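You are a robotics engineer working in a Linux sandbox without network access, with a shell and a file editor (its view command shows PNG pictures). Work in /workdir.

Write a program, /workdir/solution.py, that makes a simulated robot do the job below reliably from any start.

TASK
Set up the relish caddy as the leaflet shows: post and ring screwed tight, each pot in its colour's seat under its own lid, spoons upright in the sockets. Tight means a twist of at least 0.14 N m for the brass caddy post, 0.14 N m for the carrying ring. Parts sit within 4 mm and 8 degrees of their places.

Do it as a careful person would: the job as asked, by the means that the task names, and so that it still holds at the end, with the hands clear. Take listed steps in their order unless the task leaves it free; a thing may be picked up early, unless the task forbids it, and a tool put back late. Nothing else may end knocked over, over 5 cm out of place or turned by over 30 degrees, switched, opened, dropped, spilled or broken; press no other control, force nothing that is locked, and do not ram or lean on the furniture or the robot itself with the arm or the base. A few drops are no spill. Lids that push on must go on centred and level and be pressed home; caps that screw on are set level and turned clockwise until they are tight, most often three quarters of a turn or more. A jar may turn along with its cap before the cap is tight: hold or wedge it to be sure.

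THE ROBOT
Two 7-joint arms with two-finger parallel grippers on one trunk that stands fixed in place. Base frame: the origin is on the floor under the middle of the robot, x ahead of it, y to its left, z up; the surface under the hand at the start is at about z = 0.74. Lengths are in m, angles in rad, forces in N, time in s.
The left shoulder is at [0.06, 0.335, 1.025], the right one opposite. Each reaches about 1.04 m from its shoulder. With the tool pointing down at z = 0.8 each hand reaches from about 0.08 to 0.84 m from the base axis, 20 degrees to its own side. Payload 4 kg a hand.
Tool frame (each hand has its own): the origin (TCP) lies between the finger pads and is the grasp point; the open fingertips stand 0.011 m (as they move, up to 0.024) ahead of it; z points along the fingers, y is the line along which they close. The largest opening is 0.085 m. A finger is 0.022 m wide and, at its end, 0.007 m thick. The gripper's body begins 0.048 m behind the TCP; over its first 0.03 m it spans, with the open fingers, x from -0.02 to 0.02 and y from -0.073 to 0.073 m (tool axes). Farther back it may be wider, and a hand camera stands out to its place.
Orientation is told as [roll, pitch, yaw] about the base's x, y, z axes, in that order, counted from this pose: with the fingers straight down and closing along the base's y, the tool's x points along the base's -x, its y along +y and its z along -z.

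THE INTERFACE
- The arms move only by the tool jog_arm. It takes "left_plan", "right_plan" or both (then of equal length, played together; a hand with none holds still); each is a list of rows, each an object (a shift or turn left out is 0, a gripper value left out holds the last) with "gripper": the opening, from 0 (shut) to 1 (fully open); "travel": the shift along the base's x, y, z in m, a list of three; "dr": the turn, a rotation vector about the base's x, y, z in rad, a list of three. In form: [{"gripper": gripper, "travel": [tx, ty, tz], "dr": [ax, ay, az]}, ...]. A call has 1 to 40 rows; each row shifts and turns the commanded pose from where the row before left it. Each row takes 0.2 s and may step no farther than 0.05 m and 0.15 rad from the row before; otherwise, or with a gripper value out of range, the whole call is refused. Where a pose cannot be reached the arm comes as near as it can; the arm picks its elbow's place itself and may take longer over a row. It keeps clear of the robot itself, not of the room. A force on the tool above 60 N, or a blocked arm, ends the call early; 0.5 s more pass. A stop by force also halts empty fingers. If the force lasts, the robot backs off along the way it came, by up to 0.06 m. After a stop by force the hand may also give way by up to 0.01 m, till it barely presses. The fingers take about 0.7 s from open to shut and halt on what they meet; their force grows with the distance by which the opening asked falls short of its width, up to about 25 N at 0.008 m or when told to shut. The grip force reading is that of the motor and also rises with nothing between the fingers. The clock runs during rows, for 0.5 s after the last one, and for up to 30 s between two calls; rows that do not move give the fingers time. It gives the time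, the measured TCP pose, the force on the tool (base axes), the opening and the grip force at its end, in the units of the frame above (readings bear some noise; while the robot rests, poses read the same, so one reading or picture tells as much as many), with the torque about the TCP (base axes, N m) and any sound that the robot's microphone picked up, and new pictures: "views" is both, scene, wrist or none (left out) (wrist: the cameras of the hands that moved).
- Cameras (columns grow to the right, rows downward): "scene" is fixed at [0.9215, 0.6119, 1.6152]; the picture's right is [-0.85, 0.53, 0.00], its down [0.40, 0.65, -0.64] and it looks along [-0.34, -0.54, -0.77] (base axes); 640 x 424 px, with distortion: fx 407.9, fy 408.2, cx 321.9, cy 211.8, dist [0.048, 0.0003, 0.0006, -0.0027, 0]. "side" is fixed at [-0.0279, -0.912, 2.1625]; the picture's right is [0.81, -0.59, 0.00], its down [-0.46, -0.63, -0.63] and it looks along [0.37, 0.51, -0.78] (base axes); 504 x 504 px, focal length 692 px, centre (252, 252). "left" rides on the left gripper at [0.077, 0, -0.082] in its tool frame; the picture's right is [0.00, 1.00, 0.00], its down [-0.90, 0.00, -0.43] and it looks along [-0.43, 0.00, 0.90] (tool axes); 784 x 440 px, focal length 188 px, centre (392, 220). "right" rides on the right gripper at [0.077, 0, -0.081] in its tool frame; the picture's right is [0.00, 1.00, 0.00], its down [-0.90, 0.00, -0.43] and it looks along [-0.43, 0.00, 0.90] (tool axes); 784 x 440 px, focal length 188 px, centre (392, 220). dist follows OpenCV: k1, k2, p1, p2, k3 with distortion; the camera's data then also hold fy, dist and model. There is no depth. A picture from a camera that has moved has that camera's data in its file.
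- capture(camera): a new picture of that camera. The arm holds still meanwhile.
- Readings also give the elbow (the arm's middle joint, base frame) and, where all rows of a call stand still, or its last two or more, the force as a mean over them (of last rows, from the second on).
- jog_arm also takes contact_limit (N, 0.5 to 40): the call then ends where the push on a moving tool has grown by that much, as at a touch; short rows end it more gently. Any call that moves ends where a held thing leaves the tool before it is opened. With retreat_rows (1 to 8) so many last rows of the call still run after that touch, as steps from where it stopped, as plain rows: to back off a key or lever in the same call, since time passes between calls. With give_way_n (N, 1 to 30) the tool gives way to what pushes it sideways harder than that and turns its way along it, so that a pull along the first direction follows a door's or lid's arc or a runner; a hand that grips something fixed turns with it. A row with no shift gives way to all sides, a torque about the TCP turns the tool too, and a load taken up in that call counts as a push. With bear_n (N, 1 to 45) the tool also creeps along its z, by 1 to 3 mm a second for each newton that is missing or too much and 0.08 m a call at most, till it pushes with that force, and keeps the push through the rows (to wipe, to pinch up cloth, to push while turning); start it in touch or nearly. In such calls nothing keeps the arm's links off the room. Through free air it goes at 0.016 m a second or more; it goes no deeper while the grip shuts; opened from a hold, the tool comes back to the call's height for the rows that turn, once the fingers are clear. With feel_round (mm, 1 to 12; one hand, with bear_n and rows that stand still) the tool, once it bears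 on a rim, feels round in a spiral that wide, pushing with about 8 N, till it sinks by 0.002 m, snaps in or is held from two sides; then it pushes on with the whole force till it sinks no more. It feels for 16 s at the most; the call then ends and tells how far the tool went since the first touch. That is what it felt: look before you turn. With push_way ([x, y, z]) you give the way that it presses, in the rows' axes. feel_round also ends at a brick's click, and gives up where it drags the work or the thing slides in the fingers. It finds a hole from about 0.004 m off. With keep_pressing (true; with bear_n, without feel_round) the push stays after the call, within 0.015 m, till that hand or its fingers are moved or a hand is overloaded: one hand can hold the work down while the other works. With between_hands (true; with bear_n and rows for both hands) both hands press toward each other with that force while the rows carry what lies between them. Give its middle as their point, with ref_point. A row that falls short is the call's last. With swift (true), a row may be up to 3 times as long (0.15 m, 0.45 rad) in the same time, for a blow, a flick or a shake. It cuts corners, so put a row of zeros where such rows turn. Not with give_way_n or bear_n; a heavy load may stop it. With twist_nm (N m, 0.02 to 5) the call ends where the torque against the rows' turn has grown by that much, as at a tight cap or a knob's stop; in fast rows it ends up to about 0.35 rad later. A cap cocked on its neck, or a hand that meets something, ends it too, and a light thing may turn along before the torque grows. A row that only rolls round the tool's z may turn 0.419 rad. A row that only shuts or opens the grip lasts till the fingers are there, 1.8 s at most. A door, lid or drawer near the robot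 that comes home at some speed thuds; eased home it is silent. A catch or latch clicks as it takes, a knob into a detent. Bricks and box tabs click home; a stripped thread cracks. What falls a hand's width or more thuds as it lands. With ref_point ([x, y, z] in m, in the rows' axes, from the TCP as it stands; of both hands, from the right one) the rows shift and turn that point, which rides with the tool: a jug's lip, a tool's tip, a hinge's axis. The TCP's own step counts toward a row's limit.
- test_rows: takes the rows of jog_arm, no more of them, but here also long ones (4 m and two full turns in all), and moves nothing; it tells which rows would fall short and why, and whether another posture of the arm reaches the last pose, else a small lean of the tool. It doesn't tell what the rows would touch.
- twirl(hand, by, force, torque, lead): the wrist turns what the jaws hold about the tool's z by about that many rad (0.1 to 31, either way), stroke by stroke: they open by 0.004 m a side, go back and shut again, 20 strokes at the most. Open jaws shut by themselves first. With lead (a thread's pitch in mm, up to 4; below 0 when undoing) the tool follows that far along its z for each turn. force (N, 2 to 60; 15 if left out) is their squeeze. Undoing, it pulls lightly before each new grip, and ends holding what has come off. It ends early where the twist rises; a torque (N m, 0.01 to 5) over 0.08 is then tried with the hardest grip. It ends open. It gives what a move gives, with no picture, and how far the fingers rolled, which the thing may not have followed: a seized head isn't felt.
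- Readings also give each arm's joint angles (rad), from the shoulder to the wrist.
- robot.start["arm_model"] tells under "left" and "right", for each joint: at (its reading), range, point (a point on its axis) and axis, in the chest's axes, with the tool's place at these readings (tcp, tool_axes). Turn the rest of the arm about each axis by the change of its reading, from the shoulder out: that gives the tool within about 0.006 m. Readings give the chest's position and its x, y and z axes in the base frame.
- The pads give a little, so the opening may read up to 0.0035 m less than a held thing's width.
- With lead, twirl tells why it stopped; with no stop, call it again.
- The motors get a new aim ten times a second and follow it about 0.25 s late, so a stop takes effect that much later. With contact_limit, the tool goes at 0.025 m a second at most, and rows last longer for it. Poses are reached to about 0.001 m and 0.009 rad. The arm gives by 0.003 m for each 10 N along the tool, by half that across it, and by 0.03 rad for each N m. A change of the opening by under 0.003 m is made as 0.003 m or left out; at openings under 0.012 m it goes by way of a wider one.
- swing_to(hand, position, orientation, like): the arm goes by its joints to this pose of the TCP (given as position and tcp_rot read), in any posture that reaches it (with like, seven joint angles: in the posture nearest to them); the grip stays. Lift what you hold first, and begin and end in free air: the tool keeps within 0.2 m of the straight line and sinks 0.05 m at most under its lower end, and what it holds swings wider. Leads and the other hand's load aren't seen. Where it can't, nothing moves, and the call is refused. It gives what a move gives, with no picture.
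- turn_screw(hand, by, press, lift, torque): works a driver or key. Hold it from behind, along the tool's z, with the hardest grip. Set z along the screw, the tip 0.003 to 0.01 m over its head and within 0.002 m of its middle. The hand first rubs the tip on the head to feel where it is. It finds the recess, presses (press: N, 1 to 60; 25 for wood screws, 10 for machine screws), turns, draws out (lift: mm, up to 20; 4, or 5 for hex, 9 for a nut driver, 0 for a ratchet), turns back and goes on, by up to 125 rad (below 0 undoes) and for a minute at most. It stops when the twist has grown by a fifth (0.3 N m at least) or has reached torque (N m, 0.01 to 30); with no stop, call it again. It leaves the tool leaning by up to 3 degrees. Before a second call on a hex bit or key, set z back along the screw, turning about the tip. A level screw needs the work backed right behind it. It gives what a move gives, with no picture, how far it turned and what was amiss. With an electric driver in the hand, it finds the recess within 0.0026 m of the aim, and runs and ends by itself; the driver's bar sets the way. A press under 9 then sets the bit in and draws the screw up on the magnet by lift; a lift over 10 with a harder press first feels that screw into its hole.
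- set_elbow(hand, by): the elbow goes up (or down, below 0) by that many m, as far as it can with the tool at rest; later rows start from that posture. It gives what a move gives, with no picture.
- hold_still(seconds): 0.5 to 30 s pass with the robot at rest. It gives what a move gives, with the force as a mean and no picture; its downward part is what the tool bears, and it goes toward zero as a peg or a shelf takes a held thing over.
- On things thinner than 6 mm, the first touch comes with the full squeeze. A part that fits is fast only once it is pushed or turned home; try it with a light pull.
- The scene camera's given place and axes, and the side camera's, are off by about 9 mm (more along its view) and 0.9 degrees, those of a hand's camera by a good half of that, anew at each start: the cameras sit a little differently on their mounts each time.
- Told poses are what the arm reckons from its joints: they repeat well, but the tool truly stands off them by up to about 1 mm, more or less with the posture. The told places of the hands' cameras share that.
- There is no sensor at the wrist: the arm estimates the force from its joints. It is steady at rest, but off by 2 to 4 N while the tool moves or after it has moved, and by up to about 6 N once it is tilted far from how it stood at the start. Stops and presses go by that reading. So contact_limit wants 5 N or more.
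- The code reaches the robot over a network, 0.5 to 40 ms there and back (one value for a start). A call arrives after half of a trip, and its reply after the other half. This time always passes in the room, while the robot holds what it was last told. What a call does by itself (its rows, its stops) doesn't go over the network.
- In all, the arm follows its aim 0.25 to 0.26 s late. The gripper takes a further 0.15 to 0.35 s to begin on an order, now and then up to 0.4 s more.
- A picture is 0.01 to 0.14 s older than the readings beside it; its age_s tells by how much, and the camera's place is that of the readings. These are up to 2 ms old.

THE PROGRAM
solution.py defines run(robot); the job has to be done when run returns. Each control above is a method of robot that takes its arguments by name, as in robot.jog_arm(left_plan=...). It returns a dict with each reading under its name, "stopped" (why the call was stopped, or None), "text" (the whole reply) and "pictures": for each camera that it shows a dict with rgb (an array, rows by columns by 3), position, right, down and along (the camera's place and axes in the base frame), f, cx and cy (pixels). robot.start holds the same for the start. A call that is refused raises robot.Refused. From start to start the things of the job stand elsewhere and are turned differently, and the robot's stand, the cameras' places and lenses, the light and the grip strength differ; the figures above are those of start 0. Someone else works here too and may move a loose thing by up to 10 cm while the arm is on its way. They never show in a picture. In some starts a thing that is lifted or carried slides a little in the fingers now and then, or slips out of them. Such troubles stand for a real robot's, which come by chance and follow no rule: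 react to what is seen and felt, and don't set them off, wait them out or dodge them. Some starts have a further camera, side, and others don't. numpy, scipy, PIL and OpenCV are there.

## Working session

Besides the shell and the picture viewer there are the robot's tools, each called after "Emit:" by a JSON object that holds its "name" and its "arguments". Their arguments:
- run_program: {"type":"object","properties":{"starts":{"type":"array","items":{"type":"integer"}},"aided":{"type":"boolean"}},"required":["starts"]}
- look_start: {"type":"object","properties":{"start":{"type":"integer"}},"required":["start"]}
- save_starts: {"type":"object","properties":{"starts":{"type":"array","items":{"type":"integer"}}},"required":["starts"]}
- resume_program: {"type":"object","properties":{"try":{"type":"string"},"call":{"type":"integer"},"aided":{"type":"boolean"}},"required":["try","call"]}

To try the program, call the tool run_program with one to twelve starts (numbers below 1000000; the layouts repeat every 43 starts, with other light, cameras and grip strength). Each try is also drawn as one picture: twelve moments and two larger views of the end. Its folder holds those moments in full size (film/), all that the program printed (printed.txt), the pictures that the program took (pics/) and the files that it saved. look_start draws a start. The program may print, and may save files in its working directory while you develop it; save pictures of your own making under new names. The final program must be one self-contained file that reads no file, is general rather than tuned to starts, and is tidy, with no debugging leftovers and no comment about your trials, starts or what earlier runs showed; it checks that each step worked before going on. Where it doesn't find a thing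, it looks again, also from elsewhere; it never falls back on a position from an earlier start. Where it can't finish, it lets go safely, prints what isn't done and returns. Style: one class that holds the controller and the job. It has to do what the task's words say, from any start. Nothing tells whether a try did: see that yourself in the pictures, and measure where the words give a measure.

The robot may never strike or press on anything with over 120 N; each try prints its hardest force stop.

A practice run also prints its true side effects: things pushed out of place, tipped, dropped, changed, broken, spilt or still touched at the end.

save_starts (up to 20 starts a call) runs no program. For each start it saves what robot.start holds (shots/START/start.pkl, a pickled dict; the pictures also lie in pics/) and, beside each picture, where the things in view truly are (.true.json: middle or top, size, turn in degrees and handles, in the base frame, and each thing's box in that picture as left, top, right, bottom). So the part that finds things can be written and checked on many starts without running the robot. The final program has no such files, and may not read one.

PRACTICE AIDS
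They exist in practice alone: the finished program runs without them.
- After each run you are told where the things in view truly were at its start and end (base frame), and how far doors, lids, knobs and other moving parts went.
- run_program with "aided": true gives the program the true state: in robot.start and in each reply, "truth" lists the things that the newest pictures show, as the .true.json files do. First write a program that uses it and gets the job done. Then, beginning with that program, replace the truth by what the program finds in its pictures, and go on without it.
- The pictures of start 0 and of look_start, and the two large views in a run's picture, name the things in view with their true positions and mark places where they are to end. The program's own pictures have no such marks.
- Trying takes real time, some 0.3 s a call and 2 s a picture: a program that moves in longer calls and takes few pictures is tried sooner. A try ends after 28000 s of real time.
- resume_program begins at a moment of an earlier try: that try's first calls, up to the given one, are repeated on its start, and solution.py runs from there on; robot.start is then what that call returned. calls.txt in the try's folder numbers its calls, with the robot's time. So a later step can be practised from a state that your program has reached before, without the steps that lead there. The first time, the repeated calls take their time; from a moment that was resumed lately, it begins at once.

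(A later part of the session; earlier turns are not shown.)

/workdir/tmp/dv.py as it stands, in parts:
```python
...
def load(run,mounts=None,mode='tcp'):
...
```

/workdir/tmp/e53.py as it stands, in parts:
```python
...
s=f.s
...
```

View /workdir/runs/037_start74/film.png

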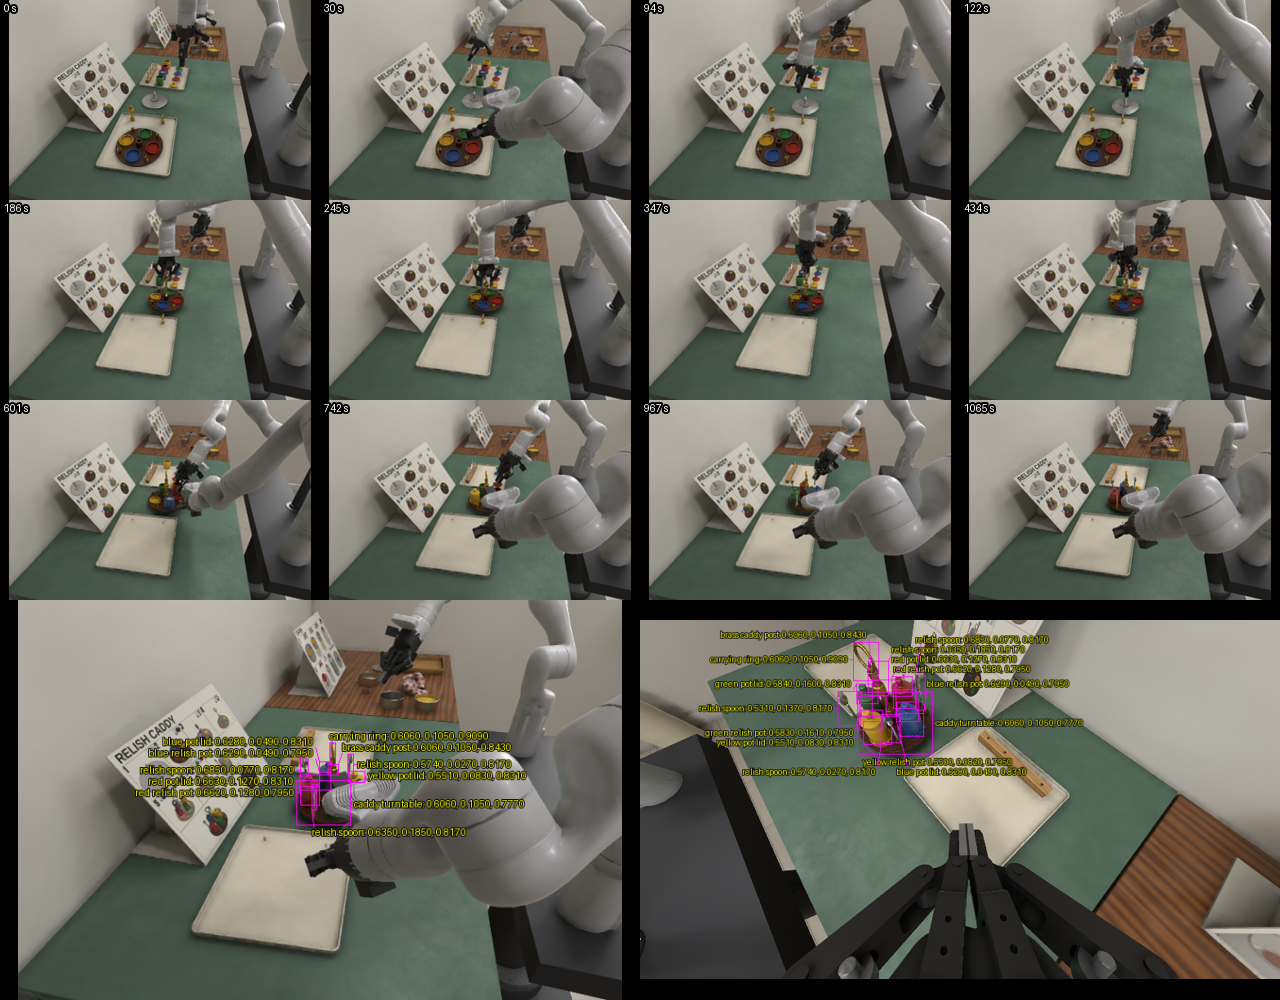

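View /workdir/runs/037_start79/film.png

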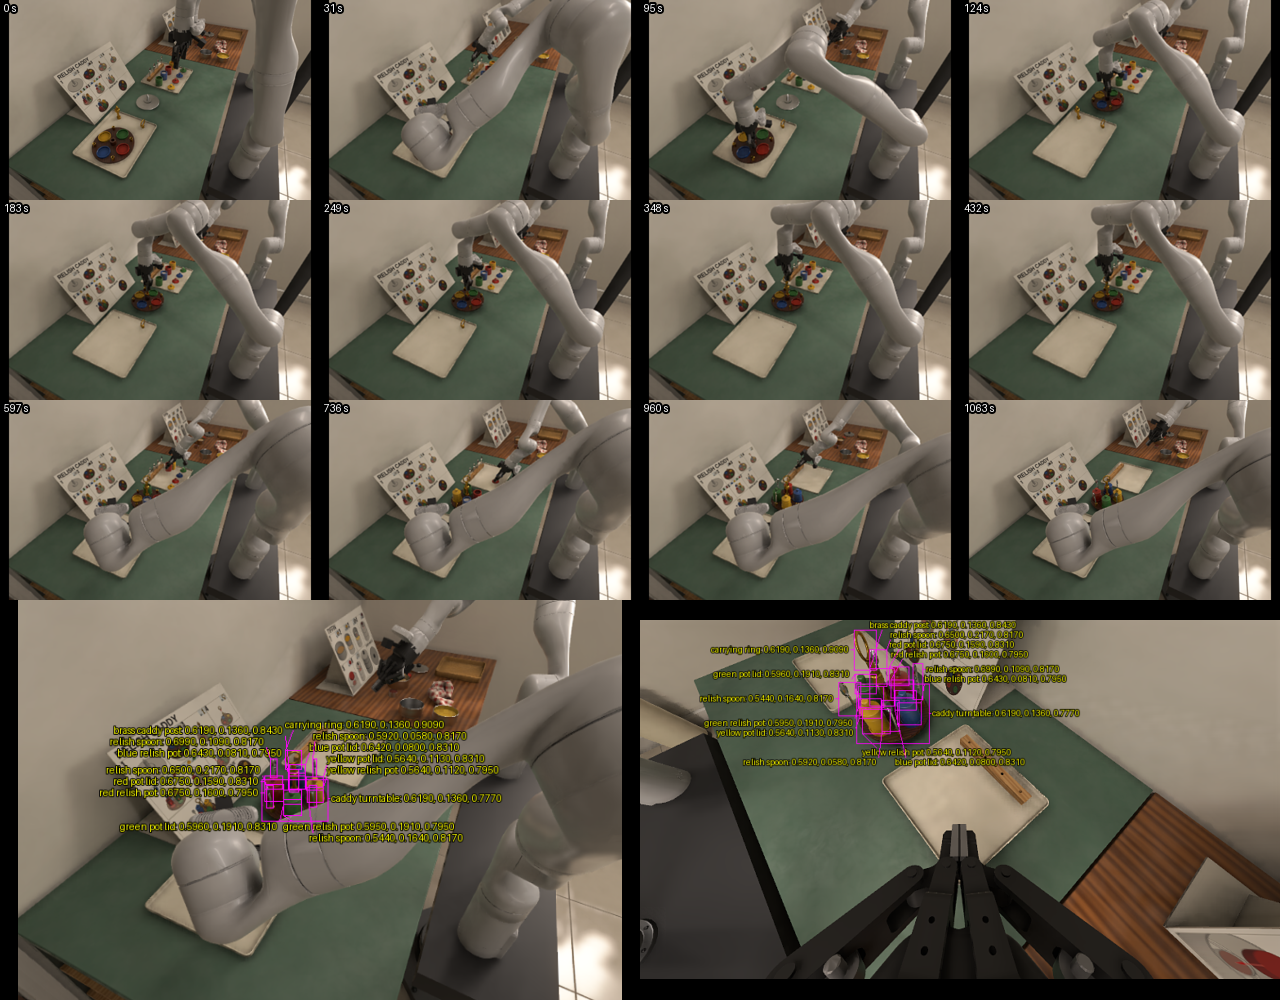

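```bash
cd /workdir; cat > tmp/m37.py <<'E'
import numpy as np
D={
72:((.632,.072,155),[(.689,.092),(.612,.129),(.575,.052),(.652,.015)],[(.69,.091),(.613,.128),(.576,.052),(.652,.014)],[(.559,.108,-148),(.665,.15,122),(.709,.037,41),(.597,-.005,-39)]),
73:((.634,.132,158),[(.69,.155),(.611,.188),(.578,.109),(.657,.076)],[(.691,.154),(.612,.187),(.579,.11),(.657,.076)],[(.553,.162,-145),(.663,.208,125),(.714,.1,51),(.604,.056,-46)]),
74:((.606,.105,158),[(.662,.128),(.583,.161),(.55,.082),(.629,.049)],[(.663,.127),(.584,.16),(.551,.083),(.628,.049)],[(.531,.137,-146),(.635,.185,124),(.685,.077,37),(.574,.027,-46)]),
75:((.649,.237,163),[(.703,.265),(.621,.29),(.595,.209),(.677,.183)],[(.703,.264),(.622,.29),(.596,.21),(.676,.183)],[(.571,.262,-140),(.671,.32,130),(.732,.212,43),(.625,.157,-41)]),
76:((.584,.126,160),[(.64,.151),(.56,.181),(.529,.101),(.609,.071)],[(.64,.15),(.561,.181),(.53,.102),(.609,.07)],[(.503,.153,-144),(.611,.207,126),(.662,.095,48),(.555,.047,-44)]),
77:((.624,.129,158),[(.681,.152),(.602,.185),(.568,.106),(.647,.073)],[(.681,.151),(.603,.184),(.569,.107),(.647,.072)],[(.545,.157,-146),(.659,.205,124),(.703,.1,38),(.593,.051,-46)]),
78:((.672,.156,159),[(.728,.18),(.649,.212),(.616,.133),(.695,.1)],[(.728,.179),(.649,.211),(.617,.134),(.695,.1)],[(.591,.187,-145),(.702,.234,125),(.752,.128,41),(.641,.078,-46)]),
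79:((.619,.136,159),[(.675,.16),(.595,.191),(.564,.112),(.643,.081)],[(.675,.159),(.596,.191),(.564,.113),(.642,.08)],[(.544,.164,-144),(.65,.217,126),(.699,.109,41),(.592,.058,-46)]),
80:((.591,.103,159),[(.647,.126),(.567,.158),(.535,.079),(.614,.047)],[(.647,.125),(.568,.158),(.536,.08),(.613,.046)],[(.516,.133,-145),(.62,.184,127),(.67,.075,46),(.56,.024,-43)]),
82:((.604,.14,159),[(.66,.164),(.581,.196),(.549,.117),(.628,.085)],[(.661,.163),(.582,.195),(.549,.118),(.627,.085)],[(.527,.173,-145),(.633,.222,125),(.685,.112,39),(.577,.062,-44)]),
}
w=lambda a:np.array([np.cos(np.radians(a)),np.sin(np.radians(a))])
for k,(t,pots,lids,sp) in D.items():
    c=np.array(t[:2]);h=t[2]
    po=[np.linalg.norm(np.array(p)-c-.06*w(h+a))*1e3 for p,a in zip(pots,(225,315,45,135))]
    li=[np.linalg.norm(np.array(p)-l)*1e3 for p,l in zip(pots,lids)]
    so=[min(np.linalg.norm(np.array(s[:2])-c-.084*w(h+a))*1e3 for a in (0,90,180,270)) for s in sp]
    print(k,'pots',np.round(po,1),'lids',np.round(li,1),'spoons',np.round(so,1),'yaw rel',[(s[2]-h+90)%180-90 for s in sp])
E
python3 tmp/m37.py; grep -n -B8 -A10 twirl runs/037_start79/calls.txt | awk '{printf "%s | ", $0} END {print ""}' | fold -w 200; grep -n "def spoon_model" -A22 tmp/vis.py; grep -n "def turntable_model" -A22 tmp/vis.py
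```

```text
72 pots [0.8 0.8 0.8 0.8] lids [1.4 1.4 1.  1. ] spoons [3.2 3.1 1.  1. ] yaw rel [57, -33, 66, -14]
73 pots [0.9 0.9 0.9 0.9] lids [1.4 1.4 1.4 0. ] spoons [3.4 3.1 2.2 2.4] yaw rel [57, -33, 73, -24]
74 pots [0.9 0.9 0.9 0.9] lids [1.4 1.4 1.4 1. ] spoons [2.9 3.3 3.6 0.5] yaw rel [56, -34, 59, -24]
75 pots [1.  0.2 1.  1. ] lids [1.  1.  1.4 1. ] spoons [2.4 3.7 2.7 0.6] yaw rel [57, -33, 60, -24]
76 pots [1.7 1.5 0.7 0.7] lids [1.  1.  1.4 1. ] spoons [2.7 2.7 2.5 0.3] yaw rel [56, -34, 68, -24]
77 pots [1.8 1.6 0.9 0.9] lids [1.  1.4 1.4 1. ] spoons [3.6 4.  2.7 0.5] yaw rel [56, -34, 60, -24]
78 pots [1.3 1.8 1.8 1.8] lids [1.  1.  1.4 0. ] spoons [2.7 0.4 2.6 1. ] yaw rel [56, -34, 62, -25]
79 pots [1.3 0.4 0.4 0.4] lids [1.  1.  1.  1.4] spoons [4.  2.7 3.5 3.1] yaw rel [57, -33, 62, -25]
80 pots [1.8 0.4 1.3 1.8] lids [1.  1.  1.4 1.4] spoons [3.4 2.8 2.2 1.1] yaw rel [56, -32, 67, -22]
82 pots [1.3 1.8 1.4 0.4] lids [1.4 1.4 1.  1. ] spoons [3.2 3.7 3.3 3.1] yaw rel [56, -34, 60, -23]
67-67 146.7 s capture | 68-68 149.0 s jog_arm | 69-69 149.7 s jog_arm | 70-70 150.4 s jog_arm | 71-71 151.1 s jog_arm | 72-72 153.2 s jog_arm | 73-73 156.5 s jog_arm | 74-74 162.7 s jog_arm | 75:75 16
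8.4 s twirl | 76-76 169.1 s jog_arm | 77-77 173.8 s jog_arm | 78-78 173.8 s capture | 79-79 175.6 s jog_arm | 80-80 181.9 s jog_arm | 81-81 183.0 s jog_arm | 82-82 189.5 s jog_arm | 83-83 189.6 s capt
ure | 84-84 191.0 s jog_arm | 85-85 201.3 s jog_arm | -- | 98-98 241.0 s capture | 99-99 242.6 s jog_arm | 100-100 249.0 s jog_arm | 101-101 250.1 s jog_arm | 102-102 256.6 s jog_arm | 103-103 256.6 s
 capture | 104-104 258.2 s jog_arm | 105-105 262.2 s jog_arm | 106:106 274.6 s twirl | 107-107 275.7 s jog_arm | 108-108 277.0 s jog_arm | 109-109 277.0 s capture | 110-110 280.4 s jog_arm | 111-111 2
80.4 s capture | 112-112 283.8 s jog_arm | 113-113 287.3 s jog_arm | 114-114 287.3 s capture | 115-115 288.2 s jog_arm | 116-116 290.5 s jog_arm | -- | 156-156 393.9 s capture | 157-157 395.8 s jog_ar
m | 158-158 400.7 s jog_arm | 159-159 402.0 s jog_arm | 160-160 407.1 s jog_arm | 161-161 407.1 s capture | 162-162 409.2 s jog_arm | 163-163 413.1 s jog_arm | 164:164 418.8 s twirl | 165-165 420.1 s 
jog_arm | 166-166 425.2 s jog_arm | 167-167 425.2 s capture | 168-168 427.1 s jog_arm | 169-169 432.4 s jog_arm | 170:170 443.9 s twirl | 171-171 445.0 s jog_arm | 172-172 446.3 s jog_arm | 173-173 44
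6.3 s capture | 174-174 449.3 s jog_arm | 175-175 449.3 s capture | 176-176 452.3 s jog_arm | 177-177 457.4 s jog_arm | 178-178 465.2 s jog_arm | 179-179 467.5 s jog_arm | 180-180 468.6 s jog_arm | 
141:def spoon_model(buried=0.0):
142-    """A spoon whose handle is out of sight up to the given height."""
143-    return model(spoon_pieces(buried, 0), [circle(buried + 0.3, 2.9, 12)], [('grey', np.outer([79, 84, 89], UP))])
144-
145-
146-def stray_spoon_model():
147-    """A spoon among clutter: the bowl and both halves of the handle each have to stand out for a match to count."""
148-    shape = spoon_model()
149-    shape.cuts = [0.035, 0.070]
150-    handle = [(z, 2.9) for z in np.linspace(4, 64, 10)]
151-    shape.profile = 1e-3 * np.array(handle + [(77, 8.9), (82, 10.3), (87, 10.3), (92, 9)])
152-    return shape
153-
154-
155-def rack_pieces():
156-    return [cone(0, 12, 21.6, 12, at=(x, 0, 0)) for x in np.linspace(-104, 104, 19)]
157-
158-
159-def rack_model():
160-    """The wooden rack with its spoons."""
161-    corners = np.array([[-115, -12, 22], [115, -12, 22], [115, 12, 22], [-115, 12, 22], [-115, -12, 22]])
162-    rim = np.vstack([np.linspace(a, b, int(np.linalg.norm(b - a) / 5), False) for a, b in zip(corners, corners[1:])])
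163-    return model(rack_pieces() + [piece for x in RACK_HOLES for piece in spoon_pieces(22, x)], [rim],
89:def turntable_model():
90-    cones = [cone(0, 97.4, 7.7, 97.7), cone(7.7, 14, 35, 14, 4)]
91-    rims = [circle(0.5, 97.4), circle(7.7, 97.7), circle(35, 14), circle(35, 7)]
92-    tints = []
93-    for k, colour in enumerate(COLOURS):
94-        seat, socket = 1e3 * SEAT_RADIUS * way(45 + 90 * k), 1e3 * SOCKET_RADIUS * way(90 * k)
95-        cones += [cone(7.7, 29, 17.6, 29.6, at=seat), cone(7.7, 7, 29.7, 7, 4, socket)]
96-        rims += [circle(8, 29, 24, seat), circle(17.6, 29.6, 24, seat), circle(17.6, 26.1, 16, seat),
97-                 circle(29.7, 7, 10, socket), circle(29.7, 3.8, 8, socket)]
98-        tints.append((colour, circle(16, 17, 5, seat)))
99-    return model(cones, rims, tints)
100-
101-
102-def post_model():
103-    return model(
104-        [cone(0, 10, 14.7, 10, 4), cone(14.7, 5.2, 57.8, 5.2, 10), cone(57.8, 13, 71.5, 13, 5),
105-         cone(71.5, 5.3, 84.7, 5.3, 3), cone(84.7, 2.5, 94, 2.5, 3)],
106-        [circle(0.7, 10), circle(14.7, 10), circle(57.8, 13), circle(71.5, 13), circle(84.7, 5.3)],
107-        [('yellow', np.vstack([circle(7, 6, 4), circle(63, 8, 4), np.outer([25, 35, 45, 78], UP)]))])
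108-
109-
110-def ring_model():
111-    loop = circle(0, 19.1, 24)[:, [0, 2, 1]] + 33.8 * UP
```

```bash
cd /workdir; cat tmp/devblock.py; python3 - <<'E'
import json,glob
f=sorted(glob.glob('/workdir/shots/0/**/*.true.json',recursive=True))
print(f)
d=json.load(open(f[0]))
print(json.dumps(d)[:2500])
E
```

```text
# ---- practice-only logging ----
import pickle, time, traceback, random, sys
TRUE = {'foot': 'caddy foot', 'turntable': 'caddy turntable', 'post': 'brass caddy post', 'ring': 'carrying ring'}
def tname(n): return TRUE.get(n) or ('relish spoon' if 'spoon' in n else n.replace(' pot', ' relish pot').replace(' lid', ' pot lid'))
def r1(v): return '[' + ' '.join('%.1f' % x for x in v) + ']'
LOG = open('log.txt', 'w')
def log(*a): print(*a, file=LOG, flush=True)
class Spy:
    def __init__(s, robot): s.r = robot; s.start = robot.start; s.Refused = robot.Refused; s.n = 0; s.truth = robot.start.get('truth'); s.pic = None; s.live = None
    def __getattr__(s, k):
        def call(**kw):
            s.n += 1
            out = getattr(s.r, k)(**kw)
            s.live = out.get('truth')
            if k == 'capture': s.truth = out.get('truth'); s.pic = out['pictures'][kw['camera']]
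            elif k != 'test_rows':
                t = ' | '.join(l for l in out['text'].split('\n') if l and not l.startswith(('left_', 'right_', 'chest', 'time_s')) and 'joints allow' not in l and 'changed by as much' not in l)
                if t: log('   |', s.n, k, t[:260])
            return out
        return call
class Dev(RelishCaddy):
    shots = property(lambda s: s.__dict__.setdefault('_f', None) or s.__dict__.update(_f=open('shots.pkl', 'wb')) or s._f)
    def err(s, part):
        T = [t for t in s.robot.truth or [] if t['name'] == tname(part.name) and 'rack' not in part.name]
        if not T or part.p is None: return ''
        c = middle(part)
        t = min(T, key=lambda t: np.linalg.norm(c - t['centre']))
        e = ' err' + r1((c - t['centre']) * 1000)
        tl = np.degrees(np.arccos(np.clip(part.R[2, 2], -1, 1)))
        if t['tilt'] or tl > .5: e += ' tilt %.1f/true %s' % (tl, t['tilt'])
        if part.kind.period and part.kind is not SPOON: e += ' dyaw %.1f' % wrap(bearing(part.R[:, 0]) - t['yaw'], part.kind.period)
        return e
    def say(s, *a): log('%d %.0fs' % (s.robot.n, s.now['time_s']), *a)
    def look(s, hand):
        v = super().look(hand); pic = dict(s.robot.pic); pic['rgb'] = cv2.imencode('.png', pic['rgb'])[1]
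        pickle.dump(dict(n=s.robot.n, poses={h: (*s.pose(h), s.opening(h)) for h in SHOULDER}, loads={h: L and (L.part.name, L.p, L.R) for h, L in s.load.items()}, berths=[p.berth for p in s.parts], pic=pic, hand=hand, tcp=v.p, opening=s.opening(hand), mount=dict(vars(s.mounts[hand])), truth=s.robot.truth,
                            parts=[(p.name, p.p, p.R, p.mounted) for p in s.parts], state=s.state()), s.shots); s.shots.flush()
        return v
    def state(s): return pickle.dumps(([dict({k: v for k, v in vars(p).items() if k not in ('shape', 'kind')}, full=p.kind is SPOON and lowest(Record(shape=p.shape, p=np.zeros(3), R=np.eye(3))) < .01) for p in s.parts], {h: vars(m) for h, m in s.mounts.items()}, s.aim, s.tray_spots))
    def adopt(s, part, match, *a):
        old = part.p; ok = super().adopt(part, match, *a); sc = match.score
        if hasattr(sc, 'edges'):
            d = '' if old is None else ' d%.1f' % (1000 * np.linalg.norm(match.p - old))
            s.say('    ', traceback.extract_stack()[-2].name, part.name, 'ok' if ok else 'NOT', '%.2f/%.2f/%.2f' % (sc.edges, sc.tint, sc.share) + d + s.err(Record(name=part.name, kind=part.kind, p=match.p, R=match.R)))
        elif not ok: s.say('     NOTHING', part.name)
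        return ok
    def best_match(s, part, *a, **k):
        match = super().best_match(part, *a, **k); sc = match.score; who = sys._getframe(1).f_code.co_name
        if who in ('still_there', 'sits_right'):
            if not hasattr(sc, 'edges'): s.say('     NOTHING', part.name)
            else: s.say('    ', who, part.name, '%.2f/%.2f/%.2f' % (sc.edges, sc.tint, sc.share), 'd' + r1(1000 * (middle(match, part.kind) - middle(part))), s.err(Record(name=part.name, kind=part.kind, p=match.p, R=match.R)))
        return match
    states = {}
    def install(s, part):
        s.states[s.robot.n] = s.state(); pickle.dump(s.states, open('states.pkl', 'wb'))
        if UNTIL and UNTIL in part.name: raise RuntimeError('until')
        try: super().install(part)
        except RuntimeError as e:
            if not DROP or part.kind.hand == 'left': raise
            part.mounted = False
            s.skipped = True; print('SKIP', e); s.say('  SKIP', e); s.drop_everything(); part.done = True
            if part.p is None: part.p = np.array([0.3, -0.6, 0.74])
            if part.kind is POT: lid = s.lids[COLOURS.index(part.name.split()[0])]; lid.done = True
    def classify(s, part):
        super().classify(part); s.say('  FOUND', part.name, r1(middle(part) * 1000), 'mounted' if part.mounted else 'fallen' if part.fallen else 'standing', 'cpu', round(time.process_time()))
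        s.states[s.robot.n] = s.state(); pickle.dump(s.states, open('states.pkl', 'wb'))
    def calibrate(s, hand, parts, views):
        ok = super().calibrate(hand, parts, views); m = s.mounts[hand]
        s.say('calibrate', hand, ok, r1((m.p - MOUNT_PLACE) * 1000), np.round(np.degrees(rotation_vector(m.R @ MOUNT_AXES.T)), 2), s.err(parts[1])); return ok
    def cost_of(s, hold, part):
        c = super().cost_of(hold, part); best = s.__dict__.get('best')
        if best is None or best[0] != s.robot.n or c < best[1]: s.best = s.robot.n, c, hold
        return c
    def close_on(s, hand, part, width):
        ok = super().close_on(hand, part, width)
        if part.fallen: h = s.best[2]; s.say('  HOLD cost %.0f skew %.0f stands %s grounded %s spot %.0f' % (s.best[1], h.skew, h.stands, h.grounded, 1e3 * np.linalg.norm(h.centre - part.p)))
        if part.fallen or not ok: s.say('  GRASP', part.name, hand, ok, s.opening(hand), 'yaw %.0f tilt %.0f z %.4f' % (yaw_of(hand, s.aim[hand][1]), -np.degrees(np.arcsin(s.aim[hand][1][2, 0])), s.aim[hand][0][2]))
        return ok
    dropped = set()
    def travel(s, hand, p, R, opening=None):
        L = s.load[hand]
        if L and L.part.name not in s.dropped and any(k in L.part.name for k in DROP) and all(not p.fallen for p in s.parts):
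            s.dropped.add(L.part.name); s.armed = True
        return super().travel(hand, p, R, opening)
    armed = False
    def follow(s, hand, poses, opening=None, bound=False, **lim):
        if s.armed and len(poses) > 4:
            s.armed = False; rnd = random.Random(str(s.aim['left'][0]) + str(s.robot.n)); k = rnd.randint(rnd.choice([1, len(poses) // 2]), len(poses) - 1); k = min(k, 36); rows = []; p, R = s.aim[hand]
            for q, Q in poses[:k + 2]:
                rows.append({'travel': (q - p).tolist(), 'dr': rotation_vector(Q @ R.T).tolist()}); p, R = q, Q
            rows[max(0, k - 2)]['gripper'] = min(1, (s.opening(hand) + rnd.choice([.005, .02])) / .085)
            P = s.load[hand].part; s.note(hand, s.robot.jog_arm(**{hand + '_plan': rows})); s.say('  INJECT drop', P.name, r1(middle(P) * 1000), k, len(poses))
            super().follow(hand, [s.aim[hand]] * 6); super().follow(hand, [s.aim[hand]], 0); s.now = dict(s.now, stopped='left'); return False
        ok = super().follow(hand, poses, opening, bound, **lim); L = s.load[hand]
        if 'twist_nm' in lim:
            f = [t for t in s.robot.live or [] if t['name'] == 'caddy foot']; s.say('  stroke', r1(1e3 * (s.pose(hand)[0] - poses[-1][0])), s.now['left_wrist_force'], f and (*f[0]['centre'], f[0]['yaw'], f[0]['tilt']))
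        if s.now[hand + '_joint angles'][5] < 0.1 and len(poses) > 3: s.say('  q6', hand, s.now[hand + '_joint angles'], 'tilt %.0f' % -np.degrees(np.arcsin(s.aim[hand][1][2, 0])))
        if L and s.robot.live and s.opening(hand) > .002:
            T = [t for t in s.robot.live if t['name'] == tname(L.part.name)]; p, R = s.pose(hand)
            if T:
                t = min(T, key=lambda t: np.linalg.norm(p - t['centre'])); q = (t['centre'] - p) @ R * 1000
                if not hasattr(L, 'q'): L.q = q
                if np.linalg.norm(q - L.q) > 2.5: s.say('  SLID', L.part.name, r1(q - L.q), 'tilt', t['tilt'], 'at', t['centre']); L.q = q
        fn = [f.name for f in traceback.extract_stack()]
        if 'contact_limit' in lim and ('gather' in fn or 'put_down' in fn): s.say('  touch', 'free' if ok else 'stop', r1((poses[-1][0] - s.pose(hand)[0]) * 1000), 'F', s.now[hand + '_wrist_force'])
        elif 'contact_limit' in lim and (L or not ok) and not (ok and L and L.part.p[2] > TABLE + L.part.kind.seat + .005): s.say('  lower', 'free' if ok else 'stop', L and L.part is not s.foot and r1((L.part.p - s.place_of(L.part)) * 1000), 'F', s.now[hand + '_wrist_force'], 'o', s.opening(hand))
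        elif not ok and 'twist_nm' not in lim: s.say('  SHORT', hand, r1((poses[-1][0] - s.pose(hand)[0]) * 1000), s.now[hand + '_joint angles'], 'o', s.opening(hand))
        return ok
    def take_up_posture(s, hand):
        s.say('  RESET', hand, s.now[hand + '_joint angles'], traceback.extract_stack()[-4].name); ok = super().take_up_posture(hand); s.say('  RESET done', ok, s.now[hand + '_joint angles']); return ok
    shifted = False
    def settle_foot(s):
        if FOOTS and not s.shifted:
            s.shifted = True; T = {(.537, .226): (.467, .296), (.536, .142): (.44, .142), (.611, .03): (.53, -.025), (.68, .13): (.708, .13), (.597, .232): (.56, .292), (.578, .073): (.49, .025)}
            goal = T[min(T, key=lambda k: np.linalg.norm(k - s.foot.p[:2]))]
            s.suits_foot = lambda place, spare: np.linalg.norm(place[:2] - goal) < 0.008 - spare / 3
            super().settle_foot(); del s.suits_foot; s.say('  INJECT foot', r1(1e3 * s.foot.p))
        super().settle_foot(); s.say('  FOUND foot settled', r1(1e3 * s.foot.p))
    skipped = False
    def inspect(s): return True if s.skipped else super().inspect()
    def screw(s, part):
        if not QUICK: return super().screw(part)
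        s.rest('right'); s.load['left'] = None; part.tight = True; globals()['THREAD_TURNS'] = 0; RING.seat = 0.149
def _trace(name):
    f = getattr(Dev, name)
    def g(s, *a, **k):
        s.say(name, *[x.name for x in a if hasattr(x, 'name')]); return f(s, *a, **k)
    setattr(Dev, name, g)
for _n in TRACED: _trace(_n)
def restore(job, state):
    parts, mounts, job.aim, job.tray_spots = pickle.loads(state)
    for p, d in zip(job.parts, parts):
        vars(p).update(d)
        if d['full']: p.shape = spoon_model()
        p.attempts = 0
    if job.rack.p is not None: job.rack.shape = tray_model(153.5, 42, -236, rack_pieces())
    job.mounts = {h: Record(**m) for h, m in mounts.items()}
def run(robot):
    t0 = time.time(); job = Dev(Spy(robot))
    try:
        if STATE:
            restore(job, __import__('base64').b64decode(STATE[1])); job.robot.n = STATE[0]; job.prepare = lambda: None
            job.dropped = {p.name for p in job.parts if p.fallen}
        job.run()
    except Exception: traceback.print_exc(file=__import__('sys').stdout)
    print('real', round(time.time() - t0), 'cpu', round(time.process_time()), 'MB', __import__('resource').getrusage(0).ru_maxrss // 1000)
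['/workdir/shots/0/pics/000_left.true.json', '/workdir/shots/0/pics/000_right.true.json', '/workdir/shots/0/pics/000_scene.true.json', '/workdir/shots/0/pics/000_side.true.json']
{"time_s": 0.0, "things": [{"name": "caddy foot", "centre": [0.654, 0.047, 0.773], "size": [0.14, 0.14, 0.067], "yaw": -12.0, "tilt": 0, "foot_top_z": [0.74, 0.807], "box": [318, 207, 385, 266]}, {"name": "caddy turntable", "centre": [0.671, 0.398, 0.761], "size": [0.196, 0.196, 0.035], "yaw": -55.0, "tilt": 0, "foot_top_z": [0.744, 0.779], "box": [469, 204, 571, 283]}, {"name": "red relish pot", "centre": [0.68, -0.298, 0.771], "size": [0.05, 0.05, 0.055], "yaw": -90.0, "tilt": 0, "foot_top_z": [0.744, 0.799], "box": [152, 238, 205, 274]}, {"name": "red pot lid", "centre": [0.59, -0.222, 0.759], "size": [0.05, 0.05, 0.03], "yaw": -90.0, "tilt": 0, "foot_top_z": [0.744, 0.774], "box": [194, 198, 223, 223]}, {"name": "green relish pot", "centre": [0.68, -0.146, 0.771], "size": [0.05, 0.05, 0.055], "yaw": -90.0, "tilt": 0, "foot_top_z": [0.744, 0.799], "box": [234, 239, 276, 274]}, {"name": "green pot lid", "centre": [0.59, -0.374, 0.759], "size": [0.05, 0.05, 0.03], "yaw": -90.0, "tilt": 0, "foot_top_z": [0.744, 0.774], "box": [109, 198, 145, 223]}, {"name": "yellow relish pot", "centre": [0.68, -0.374, 0.771], "size": [0.05, 0.05, 0.055], "yaw": -90.0, "tilt": 0, "foot_top_z": [0.744, 0.799], "box": [111, 238, 168, 273]}, {"name": "yellow pot lid", "centre": [0.59, -0.146, 0.759], "size": [0.05, 0.05, 0.03], "yaw": -90.0, "tilt": 0, "foot_top_z": [0.744, 0.774], "box": [234, 199, 263, 223]}, {"name": "blue relish pot", "centre": [0.68, -0.222, 0.771], "size": [0.05, 0.05, 0.055], "yaw": -90.0, "tilt": 0, "foot_top_z": [0.744, 0.799], "box": [193, 239, 240, 274]}, {"name": "blue pot lid", "centre":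 [0.59, -0.298, 0.759], "size": [0.05, 0.05, 0.03], "yaw": -90.0, "tilt": 0, "foot_top_z": [0.744, 0.774], "box": [151, 198, 184, 223]}, {"name": "relish spoon", "centre": [0.762, -0.17, 0.793], "size": [0.021, 0.007, 0.098], "yaw": -90.0, "tilt": 0, "foot_top_z": [0.744, 0.842], "box": [229, 283, 260, 314]}, {"name": "relish spoon", "centre": [0.762, -0.23, 0.793], "size": [0.021, 0.007, 0.098], "yaw": -90.0, "tilt": 0, "foot_top_z": [0.744, 0.842], "box": [197, 283, 233, 314]}, {"name": "relish spoon", "centre": [0.762, -0.29, 0.793], "size": [0.021, 0.007, 0.098], "yaw": -90.0, "tilt": 0, "foot_top_z": [0.744, 0.842], "box": [165, 283, 206, 314]}, {"name": "relish spoon", "centre": [0.762, -0.35, 0.793], "size": [0.021, 0.007, 0.098], "yaw": -90.0, "tilt": 0, "foot_top_z": [0.744, 0.842], "box": [133, 283, 179, 313]}, {"name": "brass caddy post", "centre": [0.7
```

```bash
cd /workdir; ls runs/037_start79/pics | head -8; ls runs/037_start79/pics | wc -l; ls runs/037_start79/pics | tail -6; ls runs/037_start79/film; sed -n 112,145p tmp/vis.py; sed -n 1,88p tmp/vis.py; ls runs | tail -50
```

```text
000_left.json
000_left.png
000_right.json
000_right.png
000_scene.json
000_scene.png
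000_side.json
000_side.png
306
608_left.json
608_left.png
610_left.json
610_left.png
612_left.json
612_left.png
00_0s.png
01_31s.png
02_95s.png
03_124s.png
04_183s.png
05_249s.png
06_348s.png
07_432s.png
08_597s.png
09_736s.png
10_960s.png
11_1063s.png
    return model(
        [cone(0, 7.8, 13, 7.8, 4)] + [rod(a, b, 2.8, (0, 1, 0)) for a, b in zip(loop, np.roll(loop, -1, 0))],
        [circle(0.4, 7.8), circle(13, 7.8)],
        [('yellow', np.vstack([circle(6, 4, 4), loop[::2]]))])


def pot_model(colour):
    return model(
        [cone(0, 24, 2.3, 25), cone(2.3, 25.3, 45, 24.9, 9), cone(45, 24.9, 55, 23.2)],
        [circle(2.3, 25), circle(55, 23.2), circle(55, 18.8)],
        [(colour, np.vstack([circle(46, 21, 10), circle(15, 16, 4)]))])


def lid_model(colour):
    return model(
        [cone(0, 18.5, 6.6, 18.5), cone(6.6, 24.8, 10, 24.7), cone(10, 24.7, 15, 7), cone(15, 7, 20, 7),
         cone(20, 8.8, 28, 8.8, 3), cone(28, 8.8, 29.6, 7.7)],
        [circle(6.6, 24.8), circle(10, 24.7), circle(29.6, 7.7)],
        [(colour, np.vstack([circle(10, 19, 10), circle(25, 4, 3)]))])


def spoon_pieces(buried, x):
    """The handle, from the given height up, and the bowl of a spoon that stands at x."""
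    angle = np.linspace(0.1, np.pi - 0.1, 9)
    bowl = np.c_[84.7 - 14.4 * np.cos(angle), 10.5 * np.sin(angle)]
    return ([cone(buried, 2.9, 70.3, 2.9, int(68 - buried) // 3, (x, 0, 0))]
            + [cone(*a, *b, 2, (x, -1.6, 0), 0.28) for a, b in zip(bowl, bowl[1:])])


def spoon_model(buried=0.0):
    """A spoon whose handle is out of sight up to the given height."""
    return model(spoon_pieces(buried, 0), [circle(buried + 0.3, 2.9, 12)], [('grey', np.outer([79, 84, 89], UP))])


"""Sets up the relish caddy: turntable on the foot, post and ring screwed tight, then pots, lids and spoons.

Parts are found and measured by fitting models of their shapes to the edges and colours in the hand cameras'
pictures. A pose is a place p and a matrix R whose columns are the thing's axes, both in the base frame; a part's
origin is the middle of its base. Lengths are in m and headings in degrees, unless a function says otherwise.
"""
from itertools import product
from types import SimpleNamespace as Record

import cv2
import numpy as np
from scipy.spatial.transform import Rotation

UP = np.array([0.0, 0.0, 1.0])
TABLE = 0.740
TRAY = 0.744
SEAT_RADIUS = 0.060
SOCKET_RADIUS = 0.084
RACK_HOLES = (-90, -30, 30, 90)
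COLOURS = ('yellow', 'blue', 'red', 'green')
MOUNT_PLACE = np.array([0.077, 0.0, -0.081])
MOUNT_AXES = Rotation.from_euler('zyx', [90, -25.36, 0], degrees=True).as_matrix()


# Geometry

def turn(vector):
    """The rotation by a rotation vector in rad."""
    return Rotation.from_rotvec(vector).as_matrix()


def spin(degrees):
    """The rotation about the upright."""
    return turn(UP * np.radians(degrees))


def way(degrees):
    """The level direction with this heading."""
    return spin(degrees)[:, 0]


def reach_of_tips(opening):
    """How far the fingertips stand ahead of the TCP."""
    return 0.024 - 0.0572 + np.sqrt(0.0572 ** 2 - (opening / 2 - 0.005) ** 2)


# Models of the parts, in mm

def cone(z0, r0, z1, r1, marks=0, at=(0, 0, 0), flat=1.0):
    """A solid piece round an upright axis; marks is the number of samples on each outline."""
    return np.diag([1.0, flat, z1 - z0]), np.add(at, UP * z0), r0, r1, marks


def rod(a, b, radius, normal):
    """A round piece from a to b in a plane with the given normal."""
    along = np.subtract(b, a)
    return np.c_[np.cross(normal, along) / np.linalg.norm(along), normal, along], np.array(a), radius, radius, 1


def circle(z, radius, count=None, at=(0, 0, 0)):
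    count = count or int(np.clip(radius * 1.3, 8, 56))
    angle = np.arange(count) * 2 * np.pi / count
    return np.c_[radius * np.cos(angle), radius * np.sin(angle), np.full(count, z)] + at


def model(cones, rims, tints):
    """Packs a part's solid pieces, sharp rims and coloured spots, given in mm."""
    frame, origin, r0, r1, marks = (np.array(column) for column in zip(*cones))
    ends = [circle(z, r, int(np.clip(r, 4, 24))) @ axes.T + at
            for axes, at, *radii, _ in cones for z, r in enumerate(radii)]
    return Record(
        skin=np.vstack(ends) * 1e-3, cuts=[], profile=None,
        frame=frame * 1e-3, inverse=np.linalg.inv(frame * 1e-3), origin=origin * 1e-3, r0=r0, r1=r1,
        marked=np.repeat(np.arange(len(cones)), marks),
        share=np.concatenate([(np.arange(n) + 0.5) / max(n, 1) for n in marks]),
        rim=np.vstack(rims) * 1e-3,
        rim_way=np.vstack([np.roll(rim, -1, 0) - np.roll(rim, 1, 0) for rim in rims]),
        tints=[(name, np.array(spots) * 1e-3) for name, spots in tints])


def foot_model():
    return model(
        [cone(0, 68.5, 7.7, 69.6), cone(7.7, 69, 13.5, 24), cone(13.5, 24, 20.3, 22), cone(20.3, 6.6, 55.5, 6.6, 10),
         cone(55.5, 2.4, 66, 2.4, 4)],
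        [circle(0, 68.5), circle(7.7, 69.6), circle(20.3, 22, 12), circle(55.5, 6.6)],
        [('grey', np.vstack([circle(8, 60, 12), circle(10, 36, 6)]))])


025_start44
025_start45
025_start46
025_start47
025_start48
026_start50
026_start51
026_start52
026_start53
026_start54
026_start55
027_start51
028_start54
028_start56
028_start57
028_start59
028_start60
028_start61
029_start62
029_start63
029_start64
029_start65
029_start66
029_start67
029_start68
029_start69
029_start70
029_start71
030_start67
031_start67
032_start100
032_start110
032_start114
032_start81
032_start89
032_start95
033_start81
034_start81
035_start81
036_start81
037_start72
037_start73
037_start74
037_start75
037_start76
037_start77
037_start78
037_start79
037_start80
037_start82
```

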